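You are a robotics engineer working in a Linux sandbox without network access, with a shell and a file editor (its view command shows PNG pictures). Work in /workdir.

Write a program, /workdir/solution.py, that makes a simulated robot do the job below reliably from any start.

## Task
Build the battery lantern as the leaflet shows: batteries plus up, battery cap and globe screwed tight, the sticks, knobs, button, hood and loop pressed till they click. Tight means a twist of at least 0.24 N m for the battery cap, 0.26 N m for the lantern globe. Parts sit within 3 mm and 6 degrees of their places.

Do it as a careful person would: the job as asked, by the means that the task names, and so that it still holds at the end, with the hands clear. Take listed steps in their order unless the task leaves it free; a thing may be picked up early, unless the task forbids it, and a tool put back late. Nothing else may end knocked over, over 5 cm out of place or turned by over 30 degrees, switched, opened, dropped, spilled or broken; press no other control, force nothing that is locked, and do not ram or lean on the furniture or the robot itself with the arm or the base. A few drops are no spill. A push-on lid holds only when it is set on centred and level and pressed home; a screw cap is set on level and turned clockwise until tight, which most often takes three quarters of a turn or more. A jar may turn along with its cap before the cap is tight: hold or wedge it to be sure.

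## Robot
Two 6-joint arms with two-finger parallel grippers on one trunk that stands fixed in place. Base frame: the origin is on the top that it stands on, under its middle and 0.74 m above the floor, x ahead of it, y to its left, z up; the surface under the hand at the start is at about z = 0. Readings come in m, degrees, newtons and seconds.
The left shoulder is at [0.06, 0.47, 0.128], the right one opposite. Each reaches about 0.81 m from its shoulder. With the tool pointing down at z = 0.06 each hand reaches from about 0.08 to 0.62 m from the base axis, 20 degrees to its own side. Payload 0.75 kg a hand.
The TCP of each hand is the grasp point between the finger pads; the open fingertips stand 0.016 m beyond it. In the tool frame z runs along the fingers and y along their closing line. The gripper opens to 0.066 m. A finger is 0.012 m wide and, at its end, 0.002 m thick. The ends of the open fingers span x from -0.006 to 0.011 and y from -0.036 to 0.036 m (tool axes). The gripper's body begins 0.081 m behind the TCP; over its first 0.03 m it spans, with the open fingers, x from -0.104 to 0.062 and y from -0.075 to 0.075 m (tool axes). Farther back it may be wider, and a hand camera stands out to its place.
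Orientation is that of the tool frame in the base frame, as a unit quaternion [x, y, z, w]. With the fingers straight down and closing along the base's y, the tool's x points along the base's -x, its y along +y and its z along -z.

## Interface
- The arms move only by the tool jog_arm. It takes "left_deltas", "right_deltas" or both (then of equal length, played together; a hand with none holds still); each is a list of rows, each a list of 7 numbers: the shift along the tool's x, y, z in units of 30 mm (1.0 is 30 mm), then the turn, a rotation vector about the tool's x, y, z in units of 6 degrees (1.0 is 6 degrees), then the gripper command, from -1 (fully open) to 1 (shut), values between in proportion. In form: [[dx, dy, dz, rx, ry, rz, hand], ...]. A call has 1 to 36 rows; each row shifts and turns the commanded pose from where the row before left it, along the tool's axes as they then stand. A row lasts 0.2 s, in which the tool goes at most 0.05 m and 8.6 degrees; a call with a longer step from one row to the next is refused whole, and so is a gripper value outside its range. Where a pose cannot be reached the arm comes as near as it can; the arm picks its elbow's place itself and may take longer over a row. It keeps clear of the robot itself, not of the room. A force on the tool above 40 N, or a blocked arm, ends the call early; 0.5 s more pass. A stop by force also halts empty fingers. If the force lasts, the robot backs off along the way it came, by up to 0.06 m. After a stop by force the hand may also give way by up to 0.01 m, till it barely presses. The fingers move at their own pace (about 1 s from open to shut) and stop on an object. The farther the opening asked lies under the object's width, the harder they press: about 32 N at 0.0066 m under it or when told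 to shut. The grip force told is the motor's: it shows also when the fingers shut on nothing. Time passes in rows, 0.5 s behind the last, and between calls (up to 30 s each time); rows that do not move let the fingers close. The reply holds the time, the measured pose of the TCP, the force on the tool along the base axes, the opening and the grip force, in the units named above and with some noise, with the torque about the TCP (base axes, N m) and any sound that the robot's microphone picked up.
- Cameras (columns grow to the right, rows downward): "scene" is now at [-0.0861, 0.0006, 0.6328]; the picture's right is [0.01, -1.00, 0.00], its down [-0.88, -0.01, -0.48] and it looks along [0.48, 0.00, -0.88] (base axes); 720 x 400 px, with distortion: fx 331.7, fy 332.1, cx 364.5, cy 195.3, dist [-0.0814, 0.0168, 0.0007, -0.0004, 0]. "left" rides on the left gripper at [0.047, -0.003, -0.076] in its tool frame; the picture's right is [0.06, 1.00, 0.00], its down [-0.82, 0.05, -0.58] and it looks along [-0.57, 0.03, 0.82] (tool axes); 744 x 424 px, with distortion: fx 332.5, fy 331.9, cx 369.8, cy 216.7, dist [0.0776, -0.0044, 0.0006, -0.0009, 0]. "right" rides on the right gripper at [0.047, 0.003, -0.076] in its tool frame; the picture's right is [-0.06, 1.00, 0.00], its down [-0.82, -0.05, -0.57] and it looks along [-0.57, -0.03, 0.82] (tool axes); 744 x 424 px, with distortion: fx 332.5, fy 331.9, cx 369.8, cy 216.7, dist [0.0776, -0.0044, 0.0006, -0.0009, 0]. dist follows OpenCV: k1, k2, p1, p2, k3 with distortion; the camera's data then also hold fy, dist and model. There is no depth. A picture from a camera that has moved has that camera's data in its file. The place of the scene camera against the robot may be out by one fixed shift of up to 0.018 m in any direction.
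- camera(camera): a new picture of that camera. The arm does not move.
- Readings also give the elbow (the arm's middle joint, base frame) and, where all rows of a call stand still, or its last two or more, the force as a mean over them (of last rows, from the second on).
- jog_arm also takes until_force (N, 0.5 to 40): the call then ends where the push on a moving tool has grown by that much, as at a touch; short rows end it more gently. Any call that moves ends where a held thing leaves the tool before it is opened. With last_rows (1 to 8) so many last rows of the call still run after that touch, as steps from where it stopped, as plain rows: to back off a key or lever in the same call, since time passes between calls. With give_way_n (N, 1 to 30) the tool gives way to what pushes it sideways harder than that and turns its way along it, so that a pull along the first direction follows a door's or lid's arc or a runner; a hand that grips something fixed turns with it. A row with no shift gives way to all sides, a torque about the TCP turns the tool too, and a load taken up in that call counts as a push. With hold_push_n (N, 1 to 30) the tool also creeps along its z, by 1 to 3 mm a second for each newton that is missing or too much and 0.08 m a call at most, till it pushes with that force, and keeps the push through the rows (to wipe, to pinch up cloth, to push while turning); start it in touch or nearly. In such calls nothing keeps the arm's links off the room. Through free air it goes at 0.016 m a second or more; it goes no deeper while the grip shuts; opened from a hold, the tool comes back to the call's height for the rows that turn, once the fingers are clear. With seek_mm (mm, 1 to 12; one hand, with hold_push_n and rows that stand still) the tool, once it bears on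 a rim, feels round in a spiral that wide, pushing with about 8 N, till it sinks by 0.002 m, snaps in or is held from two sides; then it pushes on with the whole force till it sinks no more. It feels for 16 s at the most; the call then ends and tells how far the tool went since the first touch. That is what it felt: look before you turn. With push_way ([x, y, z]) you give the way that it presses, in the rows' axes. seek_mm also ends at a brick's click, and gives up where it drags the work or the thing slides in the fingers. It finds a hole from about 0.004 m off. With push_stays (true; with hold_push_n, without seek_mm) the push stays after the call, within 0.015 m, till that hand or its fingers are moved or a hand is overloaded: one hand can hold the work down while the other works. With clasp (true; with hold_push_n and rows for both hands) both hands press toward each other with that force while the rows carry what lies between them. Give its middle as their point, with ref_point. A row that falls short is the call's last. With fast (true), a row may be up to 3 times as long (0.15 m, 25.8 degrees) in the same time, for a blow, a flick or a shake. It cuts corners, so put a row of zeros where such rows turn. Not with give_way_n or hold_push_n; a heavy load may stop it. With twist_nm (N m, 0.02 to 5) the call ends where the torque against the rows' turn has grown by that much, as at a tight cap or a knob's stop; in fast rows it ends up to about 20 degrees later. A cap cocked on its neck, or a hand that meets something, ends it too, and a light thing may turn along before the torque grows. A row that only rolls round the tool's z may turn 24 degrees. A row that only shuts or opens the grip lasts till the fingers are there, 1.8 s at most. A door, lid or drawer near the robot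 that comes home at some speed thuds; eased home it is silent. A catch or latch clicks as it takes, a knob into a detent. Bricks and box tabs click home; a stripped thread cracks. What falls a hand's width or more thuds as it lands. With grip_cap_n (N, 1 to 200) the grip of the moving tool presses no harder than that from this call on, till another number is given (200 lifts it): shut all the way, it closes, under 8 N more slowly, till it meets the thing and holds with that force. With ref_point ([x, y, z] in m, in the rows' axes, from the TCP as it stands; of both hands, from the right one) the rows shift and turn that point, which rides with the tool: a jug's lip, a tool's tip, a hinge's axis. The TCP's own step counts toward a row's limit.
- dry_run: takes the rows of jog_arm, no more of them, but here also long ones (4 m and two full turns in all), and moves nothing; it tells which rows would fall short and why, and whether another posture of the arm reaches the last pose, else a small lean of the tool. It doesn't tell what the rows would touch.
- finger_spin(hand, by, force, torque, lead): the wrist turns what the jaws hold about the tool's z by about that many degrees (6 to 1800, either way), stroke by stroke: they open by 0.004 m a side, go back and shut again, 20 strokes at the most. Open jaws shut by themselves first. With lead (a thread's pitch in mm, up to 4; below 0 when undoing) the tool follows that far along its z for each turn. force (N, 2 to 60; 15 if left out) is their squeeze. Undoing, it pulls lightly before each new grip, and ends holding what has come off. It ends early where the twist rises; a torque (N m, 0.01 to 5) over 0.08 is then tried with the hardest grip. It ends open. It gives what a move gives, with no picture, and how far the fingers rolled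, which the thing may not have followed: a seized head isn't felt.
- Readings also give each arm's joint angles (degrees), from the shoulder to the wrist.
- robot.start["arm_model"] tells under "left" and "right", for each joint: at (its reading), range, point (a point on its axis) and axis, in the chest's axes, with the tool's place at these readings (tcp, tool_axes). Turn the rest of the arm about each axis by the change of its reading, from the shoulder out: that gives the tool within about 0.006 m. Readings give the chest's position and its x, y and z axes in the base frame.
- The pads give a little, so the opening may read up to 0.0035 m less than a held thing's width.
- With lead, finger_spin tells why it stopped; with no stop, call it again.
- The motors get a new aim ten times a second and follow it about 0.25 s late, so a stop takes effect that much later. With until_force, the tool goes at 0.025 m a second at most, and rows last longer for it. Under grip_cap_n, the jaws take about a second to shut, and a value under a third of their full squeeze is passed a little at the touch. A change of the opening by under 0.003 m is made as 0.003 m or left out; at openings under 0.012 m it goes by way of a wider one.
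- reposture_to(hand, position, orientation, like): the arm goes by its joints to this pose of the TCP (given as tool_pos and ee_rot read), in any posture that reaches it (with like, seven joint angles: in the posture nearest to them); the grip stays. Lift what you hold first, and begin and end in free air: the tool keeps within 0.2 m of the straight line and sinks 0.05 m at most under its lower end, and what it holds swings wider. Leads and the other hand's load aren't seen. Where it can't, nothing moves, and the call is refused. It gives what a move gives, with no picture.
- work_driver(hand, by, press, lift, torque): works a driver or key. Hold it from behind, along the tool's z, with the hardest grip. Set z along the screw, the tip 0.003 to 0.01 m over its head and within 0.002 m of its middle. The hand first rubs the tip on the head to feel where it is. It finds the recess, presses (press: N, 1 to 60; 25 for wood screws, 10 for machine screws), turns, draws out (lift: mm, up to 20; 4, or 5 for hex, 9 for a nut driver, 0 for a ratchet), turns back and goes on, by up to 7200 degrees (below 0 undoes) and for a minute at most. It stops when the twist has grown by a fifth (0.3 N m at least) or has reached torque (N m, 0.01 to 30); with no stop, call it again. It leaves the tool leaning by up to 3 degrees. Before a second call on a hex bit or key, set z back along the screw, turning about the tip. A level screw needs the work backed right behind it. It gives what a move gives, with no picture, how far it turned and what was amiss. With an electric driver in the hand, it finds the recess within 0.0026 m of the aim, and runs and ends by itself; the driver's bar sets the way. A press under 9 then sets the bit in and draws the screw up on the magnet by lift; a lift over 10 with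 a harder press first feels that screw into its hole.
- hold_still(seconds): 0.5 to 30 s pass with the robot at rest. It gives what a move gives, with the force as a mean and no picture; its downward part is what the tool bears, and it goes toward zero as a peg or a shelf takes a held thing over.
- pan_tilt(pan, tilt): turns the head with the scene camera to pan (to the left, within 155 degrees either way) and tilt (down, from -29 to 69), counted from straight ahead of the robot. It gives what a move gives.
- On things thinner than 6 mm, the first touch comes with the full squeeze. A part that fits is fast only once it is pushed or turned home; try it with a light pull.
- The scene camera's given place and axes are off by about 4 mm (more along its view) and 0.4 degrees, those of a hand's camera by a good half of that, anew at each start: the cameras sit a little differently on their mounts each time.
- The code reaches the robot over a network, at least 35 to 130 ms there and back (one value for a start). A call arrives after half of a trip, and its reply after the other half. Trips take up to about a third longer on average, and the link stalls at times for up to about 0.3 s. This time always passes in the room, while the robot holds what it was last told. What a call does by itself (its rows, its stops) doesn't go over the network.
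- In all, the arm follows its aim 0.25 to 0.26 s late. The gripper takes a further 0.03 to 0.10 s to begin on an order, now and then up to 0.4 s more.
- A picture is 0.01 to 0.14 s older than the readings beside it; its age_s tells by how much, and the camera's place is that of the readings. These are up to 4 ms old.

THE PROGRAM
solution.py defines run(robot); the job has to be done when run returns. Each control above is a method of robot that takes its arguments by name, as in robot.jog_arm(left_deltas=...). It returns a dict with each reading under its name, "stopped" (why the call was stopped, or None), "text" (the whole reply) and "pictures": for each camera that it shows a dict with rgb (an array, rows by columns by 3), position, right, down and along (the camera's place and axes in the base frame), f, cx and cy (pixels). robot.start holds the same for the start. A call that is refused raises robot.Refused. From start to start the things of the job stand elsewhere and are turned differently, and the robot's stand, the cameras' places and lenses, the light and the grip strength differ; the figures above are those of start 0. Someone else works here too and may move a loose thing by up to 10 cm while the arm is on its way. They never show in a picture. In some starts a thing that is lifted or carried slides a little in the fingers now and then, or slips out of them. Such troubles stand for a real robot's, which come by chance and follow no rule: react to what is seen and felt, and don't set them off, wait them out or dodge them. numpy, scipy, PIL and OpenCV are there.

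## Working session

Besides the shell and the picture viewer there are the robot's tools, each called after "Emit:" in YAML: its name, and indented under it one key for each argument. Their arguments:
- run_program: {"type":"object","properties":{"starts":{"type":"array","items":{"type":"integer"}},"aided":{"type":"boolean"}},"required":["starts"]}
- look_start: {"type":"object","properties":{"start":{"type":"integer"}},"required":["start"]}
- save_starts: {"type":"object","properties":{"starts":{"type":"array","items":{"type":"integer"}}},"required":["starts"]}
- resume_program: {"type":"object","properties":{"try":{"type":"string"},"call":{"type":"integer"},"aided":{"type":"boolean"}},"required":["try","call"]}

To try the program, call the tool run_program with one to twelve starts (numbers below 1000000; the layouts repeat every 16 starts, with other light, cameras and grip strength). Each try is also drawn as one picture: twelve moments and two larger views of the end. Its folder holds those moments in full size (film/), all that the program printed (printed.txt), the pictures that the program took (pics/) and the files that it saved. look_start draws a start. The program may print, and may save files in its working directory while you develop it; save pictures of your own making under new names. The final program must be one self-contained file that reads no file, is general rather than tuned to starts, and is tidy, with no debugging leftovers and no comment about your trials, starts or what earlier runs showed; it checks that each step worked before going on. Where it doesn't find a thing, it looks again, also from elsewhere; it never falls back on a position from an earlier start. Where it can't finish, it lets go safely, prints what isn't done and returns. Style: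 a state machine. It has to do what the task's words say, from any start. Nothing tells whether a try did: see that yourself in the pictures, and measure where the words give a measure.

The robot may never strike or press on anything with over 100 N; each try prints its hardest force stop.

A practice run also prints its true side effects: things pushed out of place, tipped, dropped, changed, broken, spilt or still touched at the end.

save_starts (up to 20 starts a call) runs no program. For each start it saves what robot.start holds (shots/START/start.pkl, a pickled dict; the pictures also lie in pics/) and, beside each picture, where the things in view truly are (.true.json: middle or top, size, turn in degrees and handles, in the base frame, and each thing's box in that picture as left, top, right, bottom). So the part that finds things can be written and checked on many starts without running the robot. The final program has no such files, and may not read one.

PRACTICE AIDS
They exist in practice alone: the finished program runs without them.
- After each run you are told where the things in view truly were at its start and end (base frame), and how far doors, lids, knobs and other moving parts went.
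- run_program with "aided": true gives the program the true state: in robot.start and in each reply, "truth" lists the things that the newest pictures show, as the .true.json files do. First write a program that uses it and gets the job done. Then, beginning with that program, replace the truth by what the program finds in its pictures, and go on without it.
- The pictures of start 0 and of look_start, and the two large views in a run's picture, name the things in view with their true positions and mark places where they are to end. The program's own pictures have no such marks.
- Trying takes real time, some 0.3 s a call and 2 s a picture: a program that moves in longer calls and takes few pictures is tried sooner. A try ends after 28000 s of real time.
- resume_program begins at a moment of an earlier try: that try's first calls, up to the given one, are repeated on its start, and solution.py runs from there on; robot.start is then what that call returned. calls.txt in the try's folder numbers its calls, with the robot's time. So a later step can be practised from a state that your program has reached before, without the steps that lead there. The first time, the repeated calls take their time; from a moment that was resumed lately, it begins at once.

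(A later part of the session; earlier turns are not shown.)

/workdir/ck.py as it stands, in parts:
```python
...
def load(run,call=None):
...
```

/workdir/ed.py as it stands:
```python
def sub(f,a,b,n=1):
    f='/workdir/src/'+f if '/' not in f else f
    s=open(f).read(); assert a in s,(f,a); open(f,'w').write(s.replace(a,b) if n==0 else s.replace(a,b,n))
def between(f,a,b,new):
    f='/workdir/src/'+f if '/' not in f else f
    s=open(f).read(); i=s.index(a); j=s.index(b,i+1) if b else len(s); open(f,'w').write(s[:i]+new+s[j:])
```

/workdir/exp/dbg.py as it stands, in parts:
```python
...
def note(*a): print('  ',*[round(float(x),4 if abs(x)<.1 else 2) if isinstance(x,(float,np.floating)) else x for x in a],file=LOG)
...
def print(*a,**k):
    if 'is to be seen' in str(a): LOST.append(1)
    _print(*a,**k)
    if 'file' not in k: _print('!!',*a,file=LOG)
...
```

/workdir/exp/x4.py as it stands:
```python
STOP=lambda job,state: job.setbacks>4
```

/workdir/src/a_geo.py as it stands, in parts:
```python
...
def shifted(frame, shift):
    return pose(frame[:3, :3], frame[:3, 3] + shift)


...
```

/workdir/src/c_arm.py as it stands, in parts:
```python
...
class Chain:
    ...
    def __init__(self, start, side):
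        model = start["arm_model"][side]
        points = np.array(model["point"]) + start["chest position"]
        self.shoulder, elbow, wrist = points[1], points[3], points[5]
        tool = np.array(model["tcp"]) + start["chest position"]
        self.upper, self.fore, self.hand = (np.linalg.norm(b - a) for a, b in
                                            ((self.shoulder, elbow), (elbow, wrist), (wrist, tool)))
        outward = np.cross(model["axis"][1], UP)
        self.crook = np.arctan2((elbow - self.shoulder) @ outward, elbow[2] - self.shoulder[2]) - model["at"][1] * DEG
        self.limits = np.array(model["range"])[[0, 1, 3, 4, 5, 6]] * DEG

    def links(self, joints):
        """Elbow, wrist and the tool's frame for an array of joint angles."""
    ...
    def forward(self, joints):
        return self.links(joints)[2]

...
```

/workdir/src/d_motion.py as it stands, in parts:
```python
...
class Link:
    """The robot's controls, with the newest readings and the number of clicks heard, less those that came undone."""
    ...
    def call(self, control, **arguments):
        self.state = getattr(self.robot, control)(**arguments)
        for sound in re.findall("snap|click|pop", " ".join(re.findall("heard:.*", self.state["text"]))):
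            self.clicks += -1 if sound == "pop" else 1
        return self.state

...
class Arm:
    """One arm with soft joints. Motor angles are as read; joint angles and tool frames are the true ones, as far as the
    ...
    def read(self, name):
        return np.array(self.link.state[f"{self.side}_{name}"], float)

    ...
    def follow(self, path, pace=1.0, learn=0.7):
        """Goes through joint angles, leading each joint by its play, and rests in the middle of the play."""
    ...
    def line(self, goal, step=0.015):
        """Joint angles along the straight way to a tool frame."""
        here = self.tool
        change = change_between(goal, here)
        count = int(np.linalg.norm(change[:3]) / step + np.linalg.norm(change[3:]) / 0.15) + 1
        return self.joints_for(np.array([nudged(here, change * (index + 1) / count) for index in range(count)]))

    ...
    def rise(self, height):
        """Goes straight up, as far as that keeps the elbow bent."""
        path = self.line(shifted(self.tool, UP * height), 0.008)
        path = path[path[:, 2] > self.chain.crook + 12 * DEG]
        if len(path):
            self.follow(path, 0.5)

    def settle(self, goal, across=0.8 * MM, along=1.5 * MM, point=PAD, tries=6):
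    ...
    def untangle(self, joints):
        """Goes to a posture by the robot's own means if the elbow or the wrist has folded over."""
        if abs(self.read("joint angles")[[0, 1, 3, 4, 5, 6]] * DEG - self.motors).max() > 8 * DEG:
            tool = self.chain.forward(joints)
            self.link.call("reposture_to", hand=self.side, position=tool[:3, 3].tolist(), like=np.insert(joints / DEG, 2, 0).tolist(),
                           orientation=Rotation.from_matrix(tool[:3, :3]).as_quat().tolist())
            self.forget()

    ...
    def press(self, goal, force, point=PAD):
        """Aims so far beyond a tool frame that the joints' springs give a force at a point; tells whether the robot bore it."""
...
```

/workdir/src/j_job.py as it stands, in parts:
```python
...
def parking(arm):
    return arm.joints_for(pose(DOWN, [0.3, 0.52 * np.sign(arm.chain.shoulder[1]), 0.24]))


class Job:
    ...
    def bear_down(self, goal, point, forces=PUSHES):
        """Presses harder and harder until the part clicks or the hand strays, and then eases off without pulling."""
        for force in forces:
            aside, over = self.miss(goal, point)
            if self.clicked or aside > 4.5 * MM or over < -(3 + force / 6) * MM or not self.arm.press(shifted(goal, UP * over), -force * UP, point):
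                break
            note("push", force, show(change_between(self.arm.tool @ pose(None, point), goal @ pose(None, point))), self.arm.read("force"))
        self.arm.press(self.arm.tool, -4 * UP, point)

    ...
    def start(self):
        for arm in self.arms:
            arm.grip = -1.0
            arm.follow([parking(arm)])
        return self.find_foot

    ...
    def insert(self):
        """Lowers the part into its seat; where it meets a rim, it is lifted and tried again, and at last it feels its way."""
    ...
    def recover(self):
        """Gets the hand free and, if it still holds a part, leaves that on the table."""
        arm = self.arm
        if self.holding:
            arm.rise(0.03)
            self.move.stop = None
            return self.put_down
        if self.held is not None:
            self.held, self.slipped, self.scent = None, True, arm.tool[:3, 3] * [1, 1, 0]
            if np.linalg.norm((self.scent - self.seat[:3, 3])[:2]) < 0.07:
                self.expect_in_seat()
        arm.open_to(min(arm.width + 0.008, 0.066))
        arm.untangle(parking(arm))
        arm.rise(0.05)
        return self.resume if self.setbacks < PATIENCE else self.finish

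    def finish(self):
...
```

```bash
cd /workdir && python - <<'E'
import pickle,numpy as np
st=pickle.load(open('shots/0/start.pkl','rb'))
for s in('left','right'):
    m=st['arm_model'][s]
    print(s,np.round(m['at'],1)); print(np.round(m['axis'],2).tolist()); print(m['range'])
E
sed -n 270,312p src/j_job.py; ls runs | tail -30; grep -n "eased" runs/031_start*/log.txt | head -40
```

```text
left [40.1  5.5  0.  84.6  0.  91.  39.8]
[[0.0, 0.0, -1.0], [0.64, 0.76, 0.0], [0.0, 0.0, 0.0], [0.64, 0.76, 0.0], [-0.76, 0.64, 0.0], [0.64, 0.76, -0.0], [0.02, -0.01, 1.0]]
[[-175.0, 175.0], [-104.0, 70.0], [0.0, 0.0], [2.0, 178.0], [-175.0, 175.0], [-105.0, 126.0], [-175.0, 175.0]]
right [53.1 21.8  0.  61.7  0.1 97.8 52.6]
[[0.0, 0.0, 1.0], [-0.8, 0.6, 0.0], [0.0, 0.0, 0.0], [-0.8, 0.6, 0.0], [0.6, 0.79, 0.11], [-0.8, 0.6, 0.0], [-0.02, -0.02, -1.0]]
[[-175.0, 175.0], [-104.0, 70.0], [0.0, 0.0], [2.0, 178.0], [-175.0, 175.0], [-105.0, 126.0], [-175.0, 175.0]]

    def inspect(self):
        """Looks at the part from close by, with the arm that is likely to take it."""
        part = self.part = self.wanted()
        guesses = moves(self.table, self.step, part, self.seat, 1)
        self.arm = guesses[0].arm if guesses else self.table.nearest_arm(part.middle)
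        near = self.arm.joints_for(part.frame @ guesses[0].grasp) if guesses else self.arm.joints
        solids = self.table.solids(part) + self.table.screens()
        for _ in range(2):
            view = self.peer(self.arm, part.middle, 0.15 + part.kind.height / 3, near, solids)
            if view and self.table.confirm(part, view, self.arm, fallen=self.setbacks > 0 or part.moves > 0):
                return self.plan
            near = near + [0, 0, 0, 0, 0, -1.6 * np.sign(near[5])]
        note("not there", part.kind.name, part.middle, part.score)
        self.table.reject(part)
        return self.survey

    def plan(self):
        part = self.part
        for move in moves(self.table, self.step, part, self.seat):
            grasp = part.frame @ move.grasp
            inward = unit((move.arm.chain.shoulder - grasp[:3, 3]) * [1, 1, 0])
            if move.arm.reaches(move.arm.joints_for(np.array([shifted(grasp, shift) for shift in (UP * 0.05, 0, inward * 8 * MM - UP * 5 * MM)]))):
                self.move, self.arm = move, move.arm
                note("plan", move.arm.side, "pitch", np.arctan2(move.grasp[2, 0], -move.grasp[2, 2]) / DEG, "cost", move.cost, "at", part.middle, part.lying, None if move.stop is None else move.stop[:3, 3])
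                self.park(but=self.arm)
                return self.take
        part.troubles += 1
        raise Setback(f"no way to take the {part.kind.name}")

    def take(self):
        arm, part, kind = self.arm, self.part, self.step.kind
        opening, tool = kind.opening, part.frame @ self.move.grasp
        over = apply(part.frame, kind.points)[:, 2].max() - apply(tool, hand_points(opening))[:, 2].min() + 0.01
        arm.grip = 1 - opening / 0.033
        self.go(arm, arm.joints_for(shifted(tool, UP * over)))
        arm.settle(shifted(tool, UP * over), 1.5 * MM, 3 * MM, tries=2)
        view = arm.look()
        view.screens += self.table.solids(part)
        fit = max((Fit(kind.shape, view, part.frame, resting_spread(part, 3), search=reach) for reach in (0, 25)), key=lambda fit: fit.quality)
        note("hover", fit.quality, fit.count, show(change_between(fit.frame, part.frame)), fit.frame[:3, 3] * 1e3)
        part.troubles += 1
        if fit.quality < kind.sharpness - 0.17 and fit.count > 15:
026_start42
027_start37
028_start37
029_start37
030_start39
031_start48
031_start49
031_start51
031_start52
031_start54
031_start56
031_start57
031_start58
031_start59
031_start60
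031_start61
031_start63
032_start0
032_start1
032_start2
032_start3
033_start0
034_start0
035_start0
036_start0
037_start0
038_start0
039_start0
040_start42
041_start42
runs/031_start48/log.txt:58:   eased 0.8 -0.47 [ 0.4  0.9 12.6]
runs/031_start48/log.txt:100:   eased 0.36 1.72 [-1.7  3.3 10.6]
runs/031_start48/log.txt:139:   eased 0.67 1.03 [-0.6  2.   9.6]
runs/031_start48/log.txt:515:   eased 1.44 -0.52 [ 0.4 -1.   7.2]
runs/031_start48/log.txt:556:   eased 1.36 1.74 [ 0.1 -1.8  7.9]
runs/031_start48/log.txt:597:   eased 0.12 -0.051 [-1.4  1.7  6.8]
runs/031_start49/log.txt:56:   eased 0.71 0.0672 [-0.2 -1.6 12.2]
runs/031_start49/log.txt:96:   eased 0.42 2.33 [-1.9 -0.2  8.9]
runs/031_start49/log.txt:156:   eased 0.72 1.02 [-1.1  1.5  6. ]
runs/031_start49/log.txt:429:   eased 2.51 0.087 [-0.6 -0.2  8.7]
runs/031_start49/log.txt:470:   eased 0.53 0.25 [ 0.5 -1.1  9.4]
runs/031_start49/log.txt:514:   eased 0.82 0.83 [-0.1 -0.6 11. ]
runs/031_start49/log.txt:667:   eased 1.03 -1.2 [-0.5 -0.8  9.9]
runs/031_start51/log.txt:55:   eased 0.56 -0.13 [-0.1 -1.4 11.7]
runs/031_start51/log.txt:98:   eased 0.71 2.56 [-0.5 -0.1  6. ]
runs/031_start51/log.txt:141:   eased 0.52 0.73 [ 1.  -0.4  5.7]
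runs/031_start51/log.txt:485:   eased 0.42 0.38 [-1.3  1.7  8.2]
runs/031_start51/log.txt:592:   eased 3.3 0.12 [ 1.4 -2.3  7.3]
runs/031_start51/log.txt:644:   eased 0.55 -0.11 [ 0.2 -1.2  9.5]
runs/031_start51/log.txt:826:   eased 0.65 -1.44 [2.4 3.4 6.3]
runs/031_start52/log.txt:56:   eased 0.61 0.09 [0.  0.6 9.4]
runs/031_start52/log.txt:95:   eased 0.44 1.26 [ 0.7 -1.2  9.4]
runs/031_start52/log.txt:137:   eased 0.9 1.33 [-0.5  0.1 10.1]
runs/031_start52/log.txt:447:   eased 1.38 0.91 [-0.5  1.1 10.5]
runs/031_start52/log.txt:489:   eased 0.6 0.98 [ 1.   0.5 11.6]
runs/031_start52/log.txt:530:   eased 1.0 0.78 [-0.2  0.6 10.6]
runs/031_start52/log.txt:702:   eased 0.61 -0.58 [ 0.7 -0.9 11.7]
runs/031_start54/log.txt:81:   eased 0.59 -1.07 [ 2.4 -5.5  8.5]
runs/031_start54/log.txt:120:   eased 0.41 2.03 [-0.9 -1.3  8.2]
runs/031_start54/log.txt:163:   eased 0.27 0.17 [ 0.4  0.6 10.6]
runs/031_start54/log.txt:453:   eased 0.11 0.76 [ 3.1  2.8 14.2]
runs/031_start54/log.txt:500:   eased 0.51 0.74 [ 2.1  2.5 12. ]
runs/031_start54/log.txt:547:   eased 0.91 -0.0672 [-1.1 -1.3 11.1]
runs/031_start54/log.txt:710:   eased 0.41 -1.53 [-1.   0.2 12.3]
runs/031_start56/log.txt:59:   eased 0.74 0.0431 [ 2.2 -2.3 10.5]
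runs/031_start56/log.txt:96:   eased 0.22 2.98 [-0.5  1.7  7.2]
runs/031_start56/log.txt:197:   eased 0.54 1.05 [0.4 2.2 7.7]
runs/031_start56/log.txt:469:   eased 1.04 0.43 [-0.5  1.3  7.1]
runs/031_start56/log.txt:508:   eased 0.37 1.04 [-0.4  0.2 11.1]
runs/031_start56/log.txt:552:   eased 1.5 -0.36 [ 0.9 -2.4 11.2]
```

```bash
cd /workdir && cat runs/041_*/printed.txt | cut -c1-260 | head -70
```

```text
819.9 [ 0.3377 -0.0281  0.1605] [ 58.7  38.1   0.   46.6   6.2  84.  159.6] [0.0, -1.4, 9.6] 0.0104 []
every row is in reach
821.0 [ 0.3376 -0.028   0.1605] [ 58.7  38.1   0.   46.6   6.2  84.  159.6] [-0.4, 0.0, 10.2] 0.0104 []
821.8 [ 0.3376 -0.028   0.1605] [ 58.7  38.1   0.   46.6   6.2  84.  159.6] [-0.7, -1.2, 10.0] 0.0104 []
824.2 [ 0.3362 -0.0244  0.1462] [ 58.7  39.    0.   47.5   6.1  84.4 159.6] [-0.6, 1.8, -0.2] 0.0183 []
825.2 [ 0.3355 -0.0231  0.1537] [ 58.7  39.3   0.   45.3   6.   86.8 159.7] [-1.8, 3.3, -1.1] 0.0183 []
826.3 [ 0.3362 -0.024   0.1653] [ 58.7  40.3   0.   41.3   6.   89.9 159.9] [-1.7, 3.7, -1.1] 0.0183 []
```

```bash
cd /workdir && cat > tmp/p.py <<'E'
from ed import *
sub('src/c_arm.py','''        self.limits = np.array(model["range"])[[0, 1, 3, 4, 5, 6]] * DEG
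''','''        self.limits = np.array(model["range"])[[0, 1, 3, 4, 5, 6]] * DEG
        self.senses = np.where([1, 0, 0, 1, 0, 1], np.sign(model["axis"][0][2]), 1)
''')
sub('src/d_motion.py','''        path = self.line(shifted(self.tool, UP * height), 0.008)
        path = path[path[:, 2] > self.chain.crook + 12 * DEG]
        if len(path):
            self.follow(path, 0.5)
''','''        goal = shifted(self.tool, UP * height)
        for _ in range(3):
            path = self.line(goal, 0.008)
            path = path[path[:, 2] > self.chain.crook + 12 * DEG]
            if len(path):
                self.follow(path, 0.5)
            if not len(path) or self.tool[2, 3] > self.chain.forward(path[-1])[2, 3] - 6 * MM:
                return
            note("rise short", (goal[2, 3] - self.tool[2, 3]) * 1e3)
''')
sub('src/d_motion.py','''        if abs(self.read("joint angles")[[0, 1, 3, 4, 5, 6]] * DEG - self.motors).max() > 8 * DEG:
            tool = self.chain.forward(joints)
            self.link.call("reposture_to", hand=self.side, position=tool[:3, 3].tolist(), like=np.insert(joints / DEG, 2, 0).tolist(),
''','''        if abs(np.delete(self.read("joint angles"), 2) * self.chain.senses * DEG - self.motors).max() > 8 * DEG:
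            tool, like = self.chain.forward(joints), np.insert(joints * self.chain.senses / DEG, 2, 0)
            note("untangle", self.read("joint angles"), self.motors / DEG)
            self.link.call("reposture_to", hand=self.side, position=tool[:3, 3].tolist(), like=like.tolist(),
''')
sub('src/j_job.py','''        arm.untangle(parking(arm))
        arm.rise(0.05)
''','''        arm.rise(0.05)
        arm.untangle(parking(arm))
''')
sub('src/j_job.py','self.arm.press(self.arm.tool, -4 * UP, point)','self.arm.press(self.arm.tool, -2 * UP, point)')
E
PYTHONPATH=. python tmp/p.py && python build.py exp/dbg.py exp/x4.py && python - <<'E'
import pickle,numpy as np,os
os.chdir('/workdir/tmp')
import sys; sys.path.insert(0,'/workdir')
import solution as S
class R: pass
for n in (0,5,9):
    r=R(); r.start=pickle.load(open(f'/workdir/shots/{n}/start.pkl','rb'))
    L=S.Link(r)
    for s in('left','right'):
        a=S.Arm(L,s); print(s,np.delete(a.read('joint angles'),2)*a.chain.senses-a.motors/S.DEG)
E
cp -r src bak/s34
```

```text
left [ 0.06 -0.08  0.02 -0.04  0.02  0.01]
right [ 0.02  0.01 -0.11  0.15 -0.   -0.02]
left [-0.01 -0.02 -0.03  0.01  0.09  0.05]
right [-0.03  0.08 -0.11  0.11  0.03 -0.08]
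left [ 0.01  0.13 -0.18 -0.    0.15  0.09]
right [ 0.02 -0.06  0.05 -0.07 -0.05  0.03]
```

Emit:
run_program:
  starts: [64,65,66,67,68,69,70,71,72,73,74,75]

```text
start 64: the program ran to its end; ended at 1418 s after 790 calls; force stops 0; side effects: none; picture: runs/042_start64/film.png
truly, at the start (base frame, m): battery middle [0.265, 0.136, 0.025], turned -92.0 degrees; battery middle [0.117, 0.061, 0.025], turned 13.0 degrees; battery middle [0.287, 0.203, 0.025], turned -106.0 degrees; seal ring middle [0.407, -0.18, 0.004], turned -34.0 degrees; reflector cap middle [0.273, -0.155, 0.01], turned -167.0 degrees; battery cap middle [0.121, -0.089, 0.023], turned -106.0 degrees; led stick middle [0.407, 0.268, 0.044], turned -90.0 degrees; led stick middle [0.407, 0.22, 0.044], turned -90.0 degrees; led stick middle [0.407, 0.172, 0.044], turned -90.0 degrees; lantern globe middle [0.189, 0.02, 0.028], turned -8.0 degrees; lantern hood middle [0.329, -0.369, 0.019], turned 7.0 degrees; carry loop middle [0.088, 0.31, 0.006], turned 2.0 degrees; black knob middle [0.153, 0.135, 0.008], turned 168.0 degrees; red button middle [0.344, 0.369, 0.008], turned -72.0 degrees; white knob middle [0.334, 0.102, 0.008], turned 27.0 degrees; lantern foot middle [0.315, -0.03, 0.03], turned -90.0 degrees
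truly, at the end (base frame, m): seal ring middle [0.331, -0.03, 0.079], turned -32.0 degrees; reflector cap middle [0.33, -0.029, 0.151], turned 175.0 degrees; battery cap middle [0.331, -0.03, 0.069], turned -124.0 degrees; led stick middle [0.32, -0.035, 0.116], turned -91.0 degrees; led stick middle [0.332, -0.017, 0.116], turned -108.0 degrees; lantern globe middle [0.331, -0.03, 0.127], turned 46.0 degrees; lantern hood middle [0.331, -0.03, 0.184], turned 48.0 degrees; carry loop middle [0.148, 0.028, 0.021], turned -23.0 degrees; black knob middle [0.275, -0.002, 0.028], turned -171.0 degrees; white knob middle [0.276, -0.058, 0.028], turned 11.0 degrees; lantern foot middle [0.315, -0.03, 0.03], turned -89.0 degrees; led driver middle [0.265, -0.725, 0.009], turned -78.0 degrees; lantern leaflet middle [0.573, 0.037, 0.133], turned -90.0 degrees; brown kit box left side middle [0.253, -0.859, 0.002], turned to -0.0 degrees (shut 90.0, open 0.0); brown kit box left back ear middle [0.338, -0.86, 0.002], turned to 0.0 degrees (shut 90.0, open 0.0); brown kit box left front ear middle [0.166, -0.86, 0.002], turned to -0.0 degrees (shut 90.0, open 0.0)
truly, parts that move: brown kit box left back ear turns from 90 (shut) to 0 (open) degrees: 0 at the start, 0 to 0 on the way, 0 at the end; brown kit box left side turns from 90 (shut) to 0 (open) degrees: -0 at the start, -0 to -0 on the way, -0 at the end; brown kit box left front ear turns from 90 (shut) to 0 (open) degrees: -0 at the start, -0 to -0 on the way, -0 at the end
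Setback in take: the white knob is no longer there
Setback in aim: stopped in row 7 (right hand): the held thing left the tool; the commanded pose is now the measured one
Setback in plan: no way to take the carry loop
Setback in plan: no way to take the carry loop
Setback in plan: no way to take the carry loop
Setback in plan: no way to take the carry loop

start 65: the program ran to its end; ended at 1381 s after 768 calls; force stops 0; side effects: none; picture: runs/042_start65/film.png
truly, at the start (base frame, m): battery middle [0.38, 0.312, 0.025], turned -100.0 degrees; battery middle [0.175, 0.073, 0.025], turned -27.0 degrees; battery middle [0.336, 0.098, 0.025], turned 93.0 degrees; seal ring middle [0.033, -0.105, 0.004], turned 62.0 degrees; reflector cap middle [-0.001, -0.215, 0.01], turned -52.0 degrees; battery cap middle [0.331, -0.12, 0.023], turned -119.0 degrees; led stick middle [0.307, 0.268, 0.044], turned -90.0 degrees; led stick middle [0.307, 0.22, 0.044], turned -90.0 degrees; led stick middle [0.307, 0.172, 0.044], turned -90.0 degrees; lantern globe middle [0.237, -0.23, 0.028], turned -124.0 degrees; lantern hood middle [0.415, -0.4, 0.019], turned 1.0 degrees; carry loop middle [0.13, -0.109, 0.007], turned 76.0 degrees; black knob middle [0.379, 0.194, 0.008], turned 101.0 degrees; red button middle [0.074, 0.039, 0.008], turned -100.0 degrees; white knob middle [0.028, 0.181, 0.008], turned 66.0 degrees; lantern leaflet middle [0.5, -0.06, 0.133], turned -87.0 degrees
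truly, at the end (base frame, m): seal ring middle [0.231, -0.03, 0.079], turned -32.0 degrees; reflector cap middle [0.232, -0.029, 0.151], turned -101.0 degrees; battery cap middle [0.232, -0.03, 0.069], turned -100.0 degrees; led stick middle [0.227, -0.018, 0.116], turned -172.0 degrees; led stick middle [0.223, -0.039, 0.116], turned -176.0 degrees; led stick middle [0.244, -0.032, 0.116], turned -117.0 degrees; lantern globe middle [0.232, -0.03, 0.127], turned 81.0 degrees; lantern hood middle [0.232, -0.03, 0.184], turned 60.0 degrees; carry loop middle [0.232, -0.03, 0.215], turned -90.0 degrees; black knob middle [0.175, -0.002, 0.028], turned -120.0 degrees; red button middle [0.176, -0.03, 0.028], turned -20.0 degrees; white knob middle [0.176, -0.058, 0.028], turned 95.0 degrees; insert leaflet middle [0.464, 0.77, 0.133], turned -90.0 degrees; led driver middle [0.165, -0.725, 0.009], turned -78.0 degrees; brown kit box left back ear middle [0.238, -0.86, 0.002], turned to 0.0 degrees (shut 90.0, open 0.0); brown kit box left lid wing middle [0.322, -0.87, 0.002], turned to 0.0 degrees (shut 90.0, open 0.0)
truly, parts that move: brown kit box left back ear turns from 90 (shut) to 0 (open) degrees: 0 at the start, 0 to 0 on the way, 0 at the end; brown kit box left lid wing turns from 90 (shut) to 0 (open) degrees: 0 at the start, 0 to 0 on the way, 0 at the end
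The lantern is built.

start 66: the program ran to its end; ended at 974 s after 575 calls; force stops 0; side effects: none; picture: runs/042_start66/film.png
truly, at the start (base frame, m): battery middle [0.431, -0.002, 0.025], turned -158.0 degrees; battery middle [0.185, 0.472, 0.025], turned -85.0 degrees; battery middle [0.486, 0.402, 0.025], turned -110.0 degrees; seal ring middle [0.226, -0.34, 0.004], turned -12.0 degrees; reflector cap middle [0.421, -0.085, 0.01], turned 141.0 degrees; battery cap middle [0.304, -0.086, 0.023], turned -176.0 degrees; led stick middle [0.407, 0.368, 0.044], turned -90.0 degrees; led stick middle [0.407, 0.32, 0.044], turned -90.0 degrees; led stick middle [0.407, 0.272, 0.044], turned -90.0 degrees; lantern globe middle [0.197, 0.077, 0.028], turned -36.0 degrees; lantern hood middle [0.286, -0.212, 0.019], turned -141.0 degrees; carry loop middle [0.305, 0.202, 0.006], turned 148.0 degrees; black knob middle [0.245, 0.194, 0.008], turned 170.0 degrees; red button middle [0.584, 0.32, 0.008], turned -27.0 degrees; white knob middle [0.295, 0.334, 0.008], turned 87.0 degrees; lantern foot middle [0.315, 0.07, 0.03], turned -90.0 degrees
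truly, at the end (base frame, m): seal ring middle [0.33, 0.075, 0.09], turned 142.0 degrees; reflector cap middle [0.421, -0.085, 0.01], turned 141.0 degrees; battery cap middle [0.331, 0.07, 0.069], turned -69.0 degrees; led stick middle [0.407, 0.368, 0.044], turned -90.0 degrees; led stick middle [0.407, 0.32, 0.044], turned -90.0 degrees; led stick middle [0.407, 0.272, 0.044], turned -90.0 degrees; lantern globe middle [0.197, 0.077, 0.028], turned -36.0 degrees; lantern hood middle [0.286, -0.212, 0.019], turned -141.0 degrees; carry loop middle [0.305, 0.202, 0.006], turned 148.0 degrees; black knob middle [0.275, 0.097, 0.028], turned -179.0 degrees; red button middle [0.275, 0.069, 0.028], turned 82.0 degrees; white knob middle [0.276, 0.041, 0.028], turned 58.0 degrees; wire loop middle [0.289, 0.579, 0.024], turned -90.0 degrees; wire loop middle [0.341, 0.581, 0.024], turned -90.0 degrees; wire loop middle [0.289, 0.626, 0.024], turned -90.0 degrees; led driver middle [0.265, -0.625, 0.009], turned -78.0 degrees
truly, parts that move: brown kit box left back ear turns from 90 (shut) to 0 (open) degrees: 0 at the start, 0 to 0 on the way, 0 at the end; brown kit box left side turns from 90 (shut) to 0 (open) degrees: -0 at the start, -0 to -0 on the way, -0 at the end; brown kit box left front ear turns from 90 (shut) to 0 (open) degrees: -0 at the start, -0 to -0 on the way, -0 at the end
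Setback in aim: stopped in row 10 (left hand): the held thing left the tool; the commanded pose is now the measured one
Setback in plan: no way to take the battery
Setback in examine: the seal ring is not in its seat
Setback in search: no seal ring is to be seen

start 67: the program ran to its end; ended at 1372 s after 828 calls; force stops 0; side effects: none; picture: runs/042_start67/film.png
truly, at the start (base frame, m): battery middle [0.211, -0.121, 0.025], turned 112.0 degrees; battery middle [0.203, 0.161, 0.025], turned -57.0 degrees; battery middle [0.18, 0.126, 0.025], turned -45.0 degrees; seal ring middle [0.157, -0.268, 0.004], turned 179.0 degrees; reflector cap middle [0.333, -0.32, 0.01], turned -92.0 degrees; battery cap middle [0.279, 0.113, 0.023], turned -100.0 degrees; led stick middle [0.407, 0.268, 0.044], turned -90.0 degrees; led stick middle [0.407, 0.22, 0.044], turned -90.0 degrees; led stick middle [0.407, 0.172, 0.044], turned -90.0 degrees; lantern globe middle [0.129, 0.01, 0.028], turned 143.0 degrees; lantern hood middle [0.186, -0.362, 0.019], turned -26.0 degrees; carry loop middle [0.457, 0.081, 0.006], turned -43.0 degrees; black knob middle [0.198, 0.262, 0.008], turned 126.0 degrees; red button middle [0.394, -0.179, 0.008], turned -95.0 degrees; white knob middle [0.537, 0.236, 0.008], turned -122.0 degrees; lantern foot middle [0.315, -0.03, 0.03], turned -90.0 degrees
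truly, at the end (base frame, m): seal ring middle [0.33, -0.03, 0.079], turned 159.0 degrees; reflector cap middle [0.331, -0.029, 0.151], turned -73.0 degrees; battery cap middle [0.331, -0.03, 0.069], turned -101.0 degrees; led stick middle [0.322, -0.04, 0.116], turned -135.0 degrees; led stick middle [0.327, -0.018, 0.116], turned -103.0 degrees; lantern globe middle [0.331, -0.03, 0.127], turned -41.0 degrees; lantern hood middle [0.331, -0.03, 0.184], turned 112.0 degrees; carry loop middle [0.331, -0.03, 0.215], turned 87.0 degrees; black knob middle [0.275, -0.001, 0.028], turned 129.0 degrees; red button middle [0.275, -0.029, 0.028], turned -47.0 degrees; white knob middle [0.274, -0.057, 0.028], turned -23.0 degrees; wire loop middle [0.289, 0.571, 0.024], turned -90.0 degrees; led driver middle [0.265, -0.725, 0.009], turned -78.0 degrees; insert leaflet middle [0.564, 0.77, 0.133], turned -90.0 degrees; brown kit box left back ear middle [0.338, -0.86, 0.002], turned to 0.0 degrees (shut 90.0, open 0.0); brown kit box left side middle [0.253, -0.859, 0.002], turned to -0.0 degrees (shut 90.0, open 0.0)
truly, parts that move: brown kit box left back ear turns from 90 (shut) to 0 (open) degrees: 0 at the start, 0 to 0 on the way, 0 at the end; brown kit box left side turns from 90 (shut) to 0 (open) degrees: -0 at the start, -0 to -0 on the way, -0 at the end; brown kit box left lid wing turns from 90 (shut) to 0 (open) degrees: 0 at the start, 0 to 0 on the way, 0 at the end
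The lantern is built.

start 68: the program ran to its end; ended at 1340 s after 773 calls; force stops 0; side effects: none; picture: runs/042_start68/film.png
truly, at the start (base frame, m): battery middle [0.425, 0.004, 0.025], turned 154.0 degrees; battery middle [0.214, 0.175, 0.025], turned 141.0 degrees; battery middle [0.107, 0.301, 0.025], turned -54.0 degrees; seal ring middle [0.167, -0.038, 0.004], turned -1.0 degrees; reflector cap middle [0.087, -0.092, 0.01], turned -16.0 degrees; battery cap middle [0.471, -0.248, 0.023], turned 72.0 degrees; led stick middle [0.407, 0.368, 0.044], turned -90.0 degrees; led stick middle [0.407, 0.32, 0.044], turned -90.0 degrees; led stick middle [0.407, 0.272, 0.044], turned -90.0 degrees; lantern globe middle [0.33, -0.24, 0.028], turned -153.0 degrees; lantern hood middle [0.091, -0.31, 0.019], turned -141.0 degrees; carry loop middle [0.503, 0.296, 0.006], turned 135.0 degrees; black knob middle [0.263, 0.235, 0.008], turned 108.0 degrees; red button middle [0.444, 0.18, 0.008], turned 175.0 degrees; white knob middle [0.429, 0.114, 0.008], turned 143.0 degrees; lantern foot middle [0.315, 0.07, 0.03], turned -90.0 degrees
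truly, at the end (base frame, m): seal ring middle [0.33, 0.071, 0.079], turned -1.0 degrees; reflector cap middle [0.331, 0.072, 0.151], turned 23.0 degrees; battery cap middle [0.331, 0.07, 0.069], turned 100.0 degrees; led stick middle [0.335, 0.082, 0.116], turned 177.0 degrees; led stick middle [0.318, 0.068, 0.116], turned -105.0 degrees; led stick middle [0.339, 0.061, 0.116], turned -112.0 degrees; lantern globe middle [0.331, 0.07, 0.127], turned -14.0 degrees; lantern hood middle [0.331, 0.07, 0.184], turned -126.0 degrees; carry loop middle [0.331, 0.07, 0.215], turned 90.0 degrees; black knob middle [0.274, 0.098, 0.028], turned 107.0 degrees; red button middle [0.275, 0.07, 0.028], turned -135.0 degrees; white knob middle [0.275, 0.042, 0.028], turned 133.0 degrees; wire loop middle [0.289, 0.626, 0.024], turned -90.0 degrees; led driver middle [0.265, -0.625, 0.009], turned -78.0 degrees; wire loop middle [0.289, 0.671, 0.024], turned -90.0 degrees; brown kit box left back ear middle [0.338, -0.76, 0.002], turned to 0.0 degrees (shut 90.0, open 0.0)
truly, parts that move: brown kit box left back ear turns from 90 (shut) to 0 (open) degrees: 0 at the start, 0 to 0 on the way, 0 at the end; brown kit box left side turns from 90 (shut) to 0 (open) degrees: -0 at the start, -0 to -0 on the way, -0 at the end; brown kit box left front ear turns from 90 (shut) to 0 (open) degrees: -0 at the start, -0 to -0 on the way, -0 at the end; brown kit box left lid wing turns from 90 (shut) to 0 (open) degrees: 0 at the start, 0 to 0 on the way, 0 at the end
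Setback in take: the reflector cap is no longer there
The lantern is built.

start 69: the program ran to its end; ended at 1443 s after 813 calls; force stops 0; side effects: none; picture: runs/042_start69/film.png
truly, at the start (base frame, m): battery middle [0.415, 0.051, 0.025], turned 173.0 degrees; battery middle [0.48, 0.325, 0.025], turned 12.0 degrees; battery middle [0.415, 0.285, 0.007], turned -90.0 degrees; seal ring middle [0.262, -0.261, 0.004], turned 144.0 degrees; reflector cap middle [0.111, -0.337, 0.01], turned 63.0 degrees; battery cap middle [0.104, -0.02, 0.023], turned 133.0 degrees; led stick middle [0.357, 0.318, 0.044], turned -90.0 degrees; led stick middle [0.357, 0.27, 0.044], turned -90.0 degrees; led stick middle [0.357, 0.222, 0.044], turned -90.0 degrees; lantern globe middle [0.342, -0.124, 0.028], turned 67.0 degrees; lantern hood middle [0.107, -0.118, 0.019], turned 93.0 degrees; carry loop middle [0.223, 0.358, 0.006], turned -4.0 degrees; black knob middle [0.249, 0.27, 0.008], turned -12.0 degrees; red button middle [0.142, 0.081, 0.008], turned 125.0 degrees; white knob middle [0.143, 0.287, 0.008], turned 96.0 degrees; lantern foot middle [0.265, 0.02, 0.03], turned -90.0 degrees
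truly, at the end (base frame, m): seal ring middle [0.28, 0.021, 0.079], turned -136.0 degrees; reflector cap middle [0.281, 0.021, 0.151], turned -72.0 degrees; battery cap middle [0.281, 0.02, 0.069], turned 131.0 degrees; led stick middle [0.278, 0.033, 0.116], turned -142.0 degrees; led stick middle [0.271, 0.012, 0.116], turned -53.0 degrees; lantern globe middle [0.281, 0.02, 0.127], turned 55.0 degrees; lantern hood middle [0.281, 0.02, 0.184], turned 123.0 degrees; carry loop middle [0.281, 0.02, 0.215], turned 90.0 degrees; black knob middle [0.224, 0.048, 0.028], turned -10.0 degrees; red button middle [0.225, 0.02, 0.028], turned 116.0 degrees; white knob middle [0.225, -0.008, 0.028], turned 107.0 degrees; led driver middle [0.215, -0.675, 0.009], turned -78.0 degrees; brown kit box left back ear middle [0.289, -0.81, 0.002], turned to 0.0 degrees (shut 90.0, open 0.0); brown kit box left side middle [0.203, -0.809, 0.002], turned to -0.0 degrees (shut 90.0, open 0.0); brown kit box left lid wing middle [0.372, -0.82, 0.002], turned to 0.0 degrees (shut 90.0, open 0.0); insert leaflet middle [0.514, 0.82, 0.133], turned -90.0 degrees
truly, parts that move: brown kit box left back ear turns from 90 (shut) to 0 (open) degrees: 0 at the start, 0 to 0 on the way, 0 at the end; brown kit box left side turns from 90 (shut) to 0 (open) degrees: -0 at the start, -0 to -0 on the way, -0 at the end; brown kit box left lid wing turns from 90 (shut) to 0 (open) degrees: 0 at the start, 0 to 0 on the way, 0 at the end
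The lantern is built.

start 70: the program ran to its end; ended at 1281 s after 765 calls; force stops 0; side effects: none; picture: runs/042_start70/film.png
truly, at the start (base frame, m): battery middle [0.114, 0.017, 0.025], turned 125.0 degrees; battery middle [0.278, 0.043, 0.025], turned 4.0 degrees; battery middle [0.45, -0.005, 0.025], turned 128.0 degrees; seal ring middle [0.192, -0.185, 0.004], turned -62.0 degrees; reflector cap middle [0.351, -0.436, 0.01], turned -102.0 degrees; battery cap middle [0.331, -0.273, 0.023], turned 177.0 degrees; led stick middle [0.407, 0.168, 0.044], turned -90.0 degrees; led stick middle [0.407, 0.12, 0.044], turned -90.0 degrees; led stick middle [0.407, 0.072, 0.044], turned -90.0 degrees; lantern globe middle [0.383, -0.542, 0.028], turned 177.0 degrees; lantern hood middle [0.245, -0.494, 0.019], turned -28.0 degrees; carry loop middle [0.166, 0.208, 0.006], turned -89.0 degrees; black knob middle [0.206, 0.253, 0.008], turned -74.0 degrees; red button middle [0.239, -0.003, 0.008], turned -84.0 degrees; white knob middle [0.14, -0.063, 0.008], turned 57.0 degrees; lantern foot middle [0.315, -0.13, 0.03], turned -90.0 degrees
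truly, at the end (base frame, m): seal ring middle [0.33, -0.131, 0.079], turned -91.0 degrees; reflector cap middle [0.329, -0.13, 0.151], turned -70.0 degrees; battery cap middle [0.33, -0.131, 0.069], turned -170.0 degrees; led stick middle [0.319, -0.126, 0.116], turned 70.0 degrees; lantern globe middle [0.33, -0.131, 0.127], turned 31.0 degrees; lantern hood middle [0.33, -0.131, 0.184], turned 31.0 degrees; carry loop middle [0.33, -0.131, 0.215], turned 89.0 degrees; black knob middle [0.274, -0.103, 0.028], turned 126.0 degrees; red button middle [0.274, -0.131, 0.028], turned -62.0 degrees; white knob middle [0.274, -0.159, 0.028], turned 38.0 degrees; insert leaflet middle [0.564, 0.67, 0.133], turned -90.0 degrees; led driver middle [0.265, -0.825, 0.009], turned -78.0 degrees
The lantern is built.

start 71: the program ran to its end; ended at 1262 s after 768 calls; force stops 0; side effects: none; picture: runs/042_start71/film.png
truly, at the start (base frame, m): battery middle [0.266, 0.138, 0.025], turned -102.0 degrees; battery middle [0.352, 0.244, 0.035], turned 170.0 degrees; battery middle [0.111, 0.326, 0.025], turned -148.0 degrees; seal ring middle [0.172, -0.343, 0.004], turned 39.0 degrees; reflector cap middle [0.279, -0.266, 0.01], turned 47.0 degrees; battery cap middle [0.157, -0.07, 0.023], turned -116.0 degrees; led stick middle [0.407, 0.268, 0.044], turned -90.0 degrees; led stick middle [0.407, 0.22, 0.044], turned -90.0 degrees; led stick middle [0.407, 0.172, 0.044], turned -90.0 degrees; lantern globe middle [0.433, -0.116, 0.028], turned -138.0 degrees; lantern hood middle [0.433, -0.273, 0.019], turned -95.0 degrees; carry loop middle [0.192, 0.051, 0.006], turned -70.0 degrees; black knob middle [0.255, 0.051, 0.008], turned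 -100.0 degrees; red button middle [0.461, -0.015, 0.008], turned 76.0 degrees; white knob middle [0.127, 0.021, 0.008], turned -123.0 degrees; lantern foot middle [0.315, -0.03, 0.03], turned -90.0 degrees
truly, at the end (base frame, m): seal ring middle [0.331, -0.029, 0.079], turned 27.0 degrees; reflector cap middle [0.331, -0.03, 0.151], turned 21.0 degrees; battery cap middle [0.332, -0.029, 0.069], turned -130.0 degrees; led stick middle [0.32, -0.034, 0.116], turned -95.0 degrees; led stick middle [0.341, -0.037, 0.116], turned -110.0 degrees; led stick middle [0.334, -0.017, 0.116], turned -111.0 degrees; lantern globe middle [0.332, -0.029, 0.127], turned 113.0 degrees; lantern hood middle [0.332, -0.029, 0.184], turned -65.0 degrees; carry loop middle [0.332, -0.029, 0.215], turned -90.0 degrees; black knob middle [0.276, -0.001, 0.028], turned -81.0 degrees; red button middle [0.276, -0.029, 0.028], turned 86.0 degrees; white knob middle [0.276, -0.057, 0.028], turned -91.0 degrees; led driver middle [0.265, -0.725, 0.009], turned -78.0 degrees; insert leaflet middle [0.564, 0.77, 0.133], turned -90.0 degrees; brown kit box left back ear middle [0.338, -0.86, 0.002], turned to 0.0 degrees (shut 90.0, open 0.0); brown kit box left side middle [0.253, -0.859, 0.002], turned to -0.0 degrees (shut 90.0, open 0.0)
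truly, parts that move: brown kit box left back ear turns from 90 (shut) to 0 (open) degrees: 0 at the start, 0 to 0 on the way, 0 at the end; brown kit box left side turns from 90 (shut) to 0 (open) degrees: -0 at the start, -0 to -0 on the way, -0 at the end
The lantern is built.

start 72: the program ran to its end; ended at 1259 s after 755 calls; force stops 0; side effects: none; picture: runs/042_start72/film.png
truly, at the start (base frame, m): battery middle [0.254, 0.237, 0.025], turned -97.0 degrees; battery middle [0.159, 0.209, 0.025], turned 98.0 degrees; battery middle [0.385, 0.115, 0.025], turned 136.0 degrees; seal ring middle [0.215, -0.119, 0.004], turned -20.0 degrees; reflector cap middle [0.118, -0.202, 0.01], turned 97.0 degrees; battery cap middle [0.099, -0.032, 0.023], turned 11.0 degrees; led stick middle [0.357, 0.318, 0.044], turned -90.0 degrees; led stick middle [0.357, 0.27, 0.044], turned -90.0 degrees; led stick middle [0.357, 0.222, 0.044], turned -90.0 degrees; lantern globe middle [0.108, 0.112, 0.028], turned -40.0 degrees; lantern hood middle [0.368, -0.199, 0.019], turned 52.0 degrees; carry loop middle [0.293, 0.14, 0.006], turned -157.0 degrees; black knob middle [0.161, 0.275, 0.008], turned 44.0 degrees; red button middle [0.239, 0.104, 0.008], turned 64.0 degrees; white knob middle [0.17, 0.381, 0.008], turned 47.0 degrees; wire loop middle [0.291, 0.531, 0.024], turned -90.0 degrees
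truly, at the end (base frame, m): seal ring middle [0.281, 0.02, 0.079], turned 1.0 degrees; reflector cap middle [0.281, 0.02, 0.151], turned 91.0 degrees; battery cap middle [0.281, 0.02, 0.069], turned 11.0 degrees; led stick middle [0.278, 0.032, 0.116], turned -141.0 degrees; led stick middle [0.271, 0.011, 0.116], turned -53.0 degrees; lantern globe middle [0.281, 0.02, 0.127], turned 161.0 degrees; lantern hood middle [0.281, 0.02, 0.184], turned 82.0 degrees; carry loop middle [0.281, 0.02, 0.215], turned 90.0 degrees; black knob middle [0.224, 0.047, 0.028], turned 55.0 degrees; red button middle [0.225, 0.019, 0.028], turned 47.0 degrees; white knob middle [0.225, -0.009, 0.028], turned 46.0 degrees; led driver middle [0.215, -0.675, 0.009], turned -78.0 degrees; brown kit box left back ear middle [0.289, -0.81, 0.002], turned to 0.0 degrees (shut 90.0, open 0.0); brown kit box left side middle [0.203, -0.809, 0.002], turned to -0.0 degrees (shut 90.0, open 0.0); brown kit box left lid wing middle [0.372, -0.82, 0.002], turned to 0.0 degrees (shut 90.0, open 0.0); insert leaflet middle [0.514, 0.82, 0.133], turned -90.0 degrees
truly, parts that move: brown kit box left back ear turns from 90 (shut) to 0 (open) degrees: 0 at the start, 0 to 0 on the way, 0 at the end; brown kit box left side turns from 90 (shut) to 0 (open) degrees: -0 at the start, -0 to -0 on the way, -0 at the end; brown kit box left lid wing turns from 90 (shut) to 0 (open) degrees: 0 at the start, 0 to 0 on the way, 0 at the end
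The lantern is built.

start 73: the program ran to its end; ended at 579 s after 326 calls; force stops 0; side effects: none; picture: runs/042_start73/film.png
truly, at the start (base frame, m): battery middle [0.362, 0.103, 0.007], turned -90.0 degrees; battery middle [0.226, -0.056, 0.025], turned 70.0 degrees; battery middle [0.398, 0.138, 0.025], turned -82.0 degrees; seal ring middle [0.052, -0.201, 0.004], turned -58.0 degrees; reflector cap middle [0.236, -0.617, 0.01], turned -26.0 degrees; battery cap middle [0.164, -0.029, 0.023], turned -11.0 degrees; led stick middle [0.307, 0.118, 0.044], turned -90.0 degrees; led stick middle [0.307, 0.07, 0.044], turned -90.0 degrees; led stick middle [0.307, 0.022, 0.044], turned -90.0 degrees; lantern globe middle [0.246, -0.318, 0.028], turned 120.0 degrees; lantern hood middle [0.277, -0.463, 0.019], turned -71.0 degrees; carry loop middle [0.248, 0.217, 0.006], turned 58.0 degrees; black knob middle [0.341, -0.139, 0.008], turned -55.0 degrees; red button middle [0.348, -0.222, 0.008], turned 163.0 degrees; white knob middle [0.222, 0.112, 0.008], turned -180.0 degrees; lantern leaflet middle [0.523, -0.19, 0.133], turned -92.0 degrees
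truly, at the end (base frame, m): battery middle [0.321, -0.023, 0.007], turned 75.0 degrees; battery middle [0.247, -0.179, 0.045], turned -1.0 degrees; battery middle [0.225, -0.166, 0.045], turned -123.0 degrees; seal ring middle [0.052, -0.201, 0.004], turned -58.0 degrees; reflector cap middle [0.236, -0.617, 0.01], turned -26.0 degrees; battery cap middle [0.164, -0.029, 0.023], turned -11.0 degrees; led stick middle [0.307, 0.118, 0.044], turned -90.0 degrees; led stick middle [0.307, 0.07, 0.044], turned -90.0 degrees; led stick middle [0.307, 0.022, 0.044], turned -90.0 degrees; lantern globe middle [0.246, -0.318, 0.028], turned 120.0 degrees; lantern hood middle [0.277, -0.463, 0.019], turned -71.0 degrees; carry loop middle [0.248, 0.217, 0.006], turned 58.0 degrees; black knob middle [0.176, -0.151, 0.028], turned -44.0 degrees; red button middle [0.176, -0.179, 0.028], turned -157.0 degrees; white knob middle [0.176, -0.207, 0.028], turned 90.0 degrees; lantern foot middle [0.216, -0.179, 0.03], turned -90.0 degrees
Setback in take: the battery is no longer there
Setback in put_down: stopped in row 9 (right hand): the held thing left the tool; the commanded pose is now the measured one
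Setback in aim: stopped in row 5 (right hand): the held thing left the tool; the commanded pose is now the measured one
Setback in plan: no way to take the battery
Setback in plan: no way to take the battery

start 74: the program ran to its end; ended at 1751 s after 951 calls; force stops 0; side effects: none; picture: runs/042_start74/film.png
truly, at the start (base frame, m): battery middle [0.305, 0.268, 0.025], turned 59.0 degrees; battery middle [0.452, 0.312, 0.025], turned -142.0 degrees; battery middle [0.314, 0.099, 0.025], turned 112.0 degrees; seal ring middle [0.333, -0.279, 0.004], turned 21.0 degrees; reflector cap middle [0.418, -0.177, 0.01], turned 34.0 degrees; battery cap middle [0.11, 0.024, 0.023], turned 130.0 degrees; led stick middle [0.407, 0.268, 0.044], turned -90.0 degrees; led stick middle [0.407, 0.22, 0.044], turned -90.0 degrees; led stick middle [0.407, 0.172, 0.044], turned -90.0 degrees; lantern globe middle [0.297, -0.163, 0.028], turned 139.0 degrees; lantern hood middle [0.143, -0.231, 0.019], turned 11.0 degrees; carry loop middle [0.341, 0.047, 0.008], turned 69.0 degrees; black knob middle [0.45, 0.19, 0.008], turned -66.0 degrees; red button middle [0.232, 0.126, 0.008], turned -123.0 degrees; white knob middle [0.463, 0.068, 0.008], turned 8.0 degrees; lantern foot middle [0.315, -0.03, 0.03], turned -90.0 degrees
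truly, at the end (base frame, m): seal ring middle [0.33, -0.031, 0.079], turned 32.0 degrees; reflector cap middle [0.331, -0.033, 0.151], turned 29.0 degrees; battery cap middle [0.33, -0.031, 0.069], turned 110.0 degrees; led stick middle [0.318, -0.035, 0.116], turned 26.0 degrees; led stick middle [0.332, -0.019, 0.116], turned -108.0 degrees; lantern globe middle [0.33, -0.031, 0.127], turned -45.0 degrees; lantern hood middle [0.33, -0.031, 0.184], turned 2.0 degrees; carry loop middle [0.33, -0.031, 0.215], turned 90.0 degrees; black knob middle [0.274, -0.003, 0.028], turned 65.0 degrees; red button middle [0.274, -0.031, 0.028], turned -153.0 degrees; white knob middle [0.274, -0.059, 0.028], turned -31.0 degrees; led driver middle [0.265, -0.725, 0.009], turned -78.0 degrees; insert leaflet middle [0.564, 0.77, 0.133], turned -90.0 degrees; brown kit box left back ear middle [0.338, -0.86, 0.002], turned to 0.0 degrees (shut 90.0, open 0.0); brown kit box left side middle [0.253, -0.859, 0.002], turned to -0.0 degrees (shut 90.0, open 0.0); brown kit box left front ear middle [0.166, -0.86, 0.002], turned to -0.0 degrees (shut 90.0, open 0.0)
truly, parts that move: brown kit box left back ear turns from 90 (shut) to 0 (open) degrees: 0 at the start, 0 to 0 on the way, 0 at the end; brown kit box left side turns from 90 (shut) to 0 (open) degrees: -0 at the start, -0 to -0 on the way, -0 at the end; brown kit box left front ear turns from 90 (shut) to 0 (open) degrees: -0 at the start, -0 to -0 on the way, -0 at the end
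Setback in aim: stopped in row 15 (left hand): the held thing left the tool; the commanded pose is now the measured one
Setback in review: stopped in row 8 (left hand): the held thing left the tool; the commanded pose is now the measured one
Setback in aim: stopped in row 7 (left hand): the held thing left the tool; the commanded pose is now the measured one
Setback in take: stopped in row 7 (left hand): the held thing left the tool; the commanded pose is now the measured one
The lantern is built.

start 75: the program ran to its end; ended at 1394 s after 797 calls; force stops 0; side effects: none; picture: runs/042_start75/film.png
truly, at the start (base frame, m): battery middle [0.31, 0.007, 0.025], turned -121.0 degrees; battery middle [0.41, 0.105, 0.025], turned 18.0 degrees; battery middle [0.303, 0.136, 0.035], turned -80.0 degrees; seal ring middle [0.141, -0.3, 0.004], turned 12.0 degrees; reflector cap middle [0.399, -0.079, 0.01], turned -110.0 degrees; battery cap middle [0.375, -0.357, 0.023], turned -12.0 degrees; led stick middle [0.357, 0.168, 0.044], turned -90.0 degrees; led stick middle [0.357, 0.12, 0.044], turned -90.0 degrees; led stick middle [0.357, 0.072, 0.044], turned -90.0 degrees; lantern globe middle [0.119, -0.018, 0.028], turned 11.0 degrees; lantern hood middle [0.265, -0.479, 0.019], turned 39.0 degrees; carry loop middle [0.231, 0.021, 0.006], turned 22.0 degrees; black knob middle [0.041, 0.192, 0.008], turned 176.0 degrees; red button middle [0.422, 0.192, 0.008], turned -72.0 degrees; white knob middle [0.31, 0.276, 0.008], turned -16.0 degrees; lantern foot middle [0.265, -0.13, 0.03], turned -90.0 degrees
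truly, at the end (base frame, m): battery middle [0.273, -0.144, 0.045], turned -90.0 degrees; seal ring middle [0.281, -0.131, 0.079], turned -1.0 degrees; reflector cap middle [0.283, -0.131, 0.151], turned -96.0 degrees; battery cap middle [0.28, -0.131, 0.069], turned 30.0 degrees; led stick middle [0.274, -0.142, 0.116], turned -79.0 degrees; led stick middle [0.274, -0.12, 0.116], turned -89.0 degrees; lantern globe middle [0.28, -0.131, 0.127], turned 28.0 degrees; lantern hood middle [0.28, -0.131, 0.184], turned 99.0 degrees; carry loop middle [0.28, -0.131, 0.215], turned 89.0 degrees; black knob middle [0.224, -0.103, 0.028], turned -163.0 degrees; red button middle [0.224, -0.131, 0.028], turned 27.0 degrees; white knob middle [0.224, -0.159, 0.028], turned -51.0 degrees; wire loop middle [0.291, 0.471, 0.024], turned -90.0 degrees; wire loop middle [0.239, 0.471, 0.024], turned -90.0 degrees; wire loop middle [0.239, 0.426, 0.024], turned -90.0 degrees; insert leaflet middle [0.514, 0.67, 0.133], turned -90.0 degrees
The lantern is built.
```

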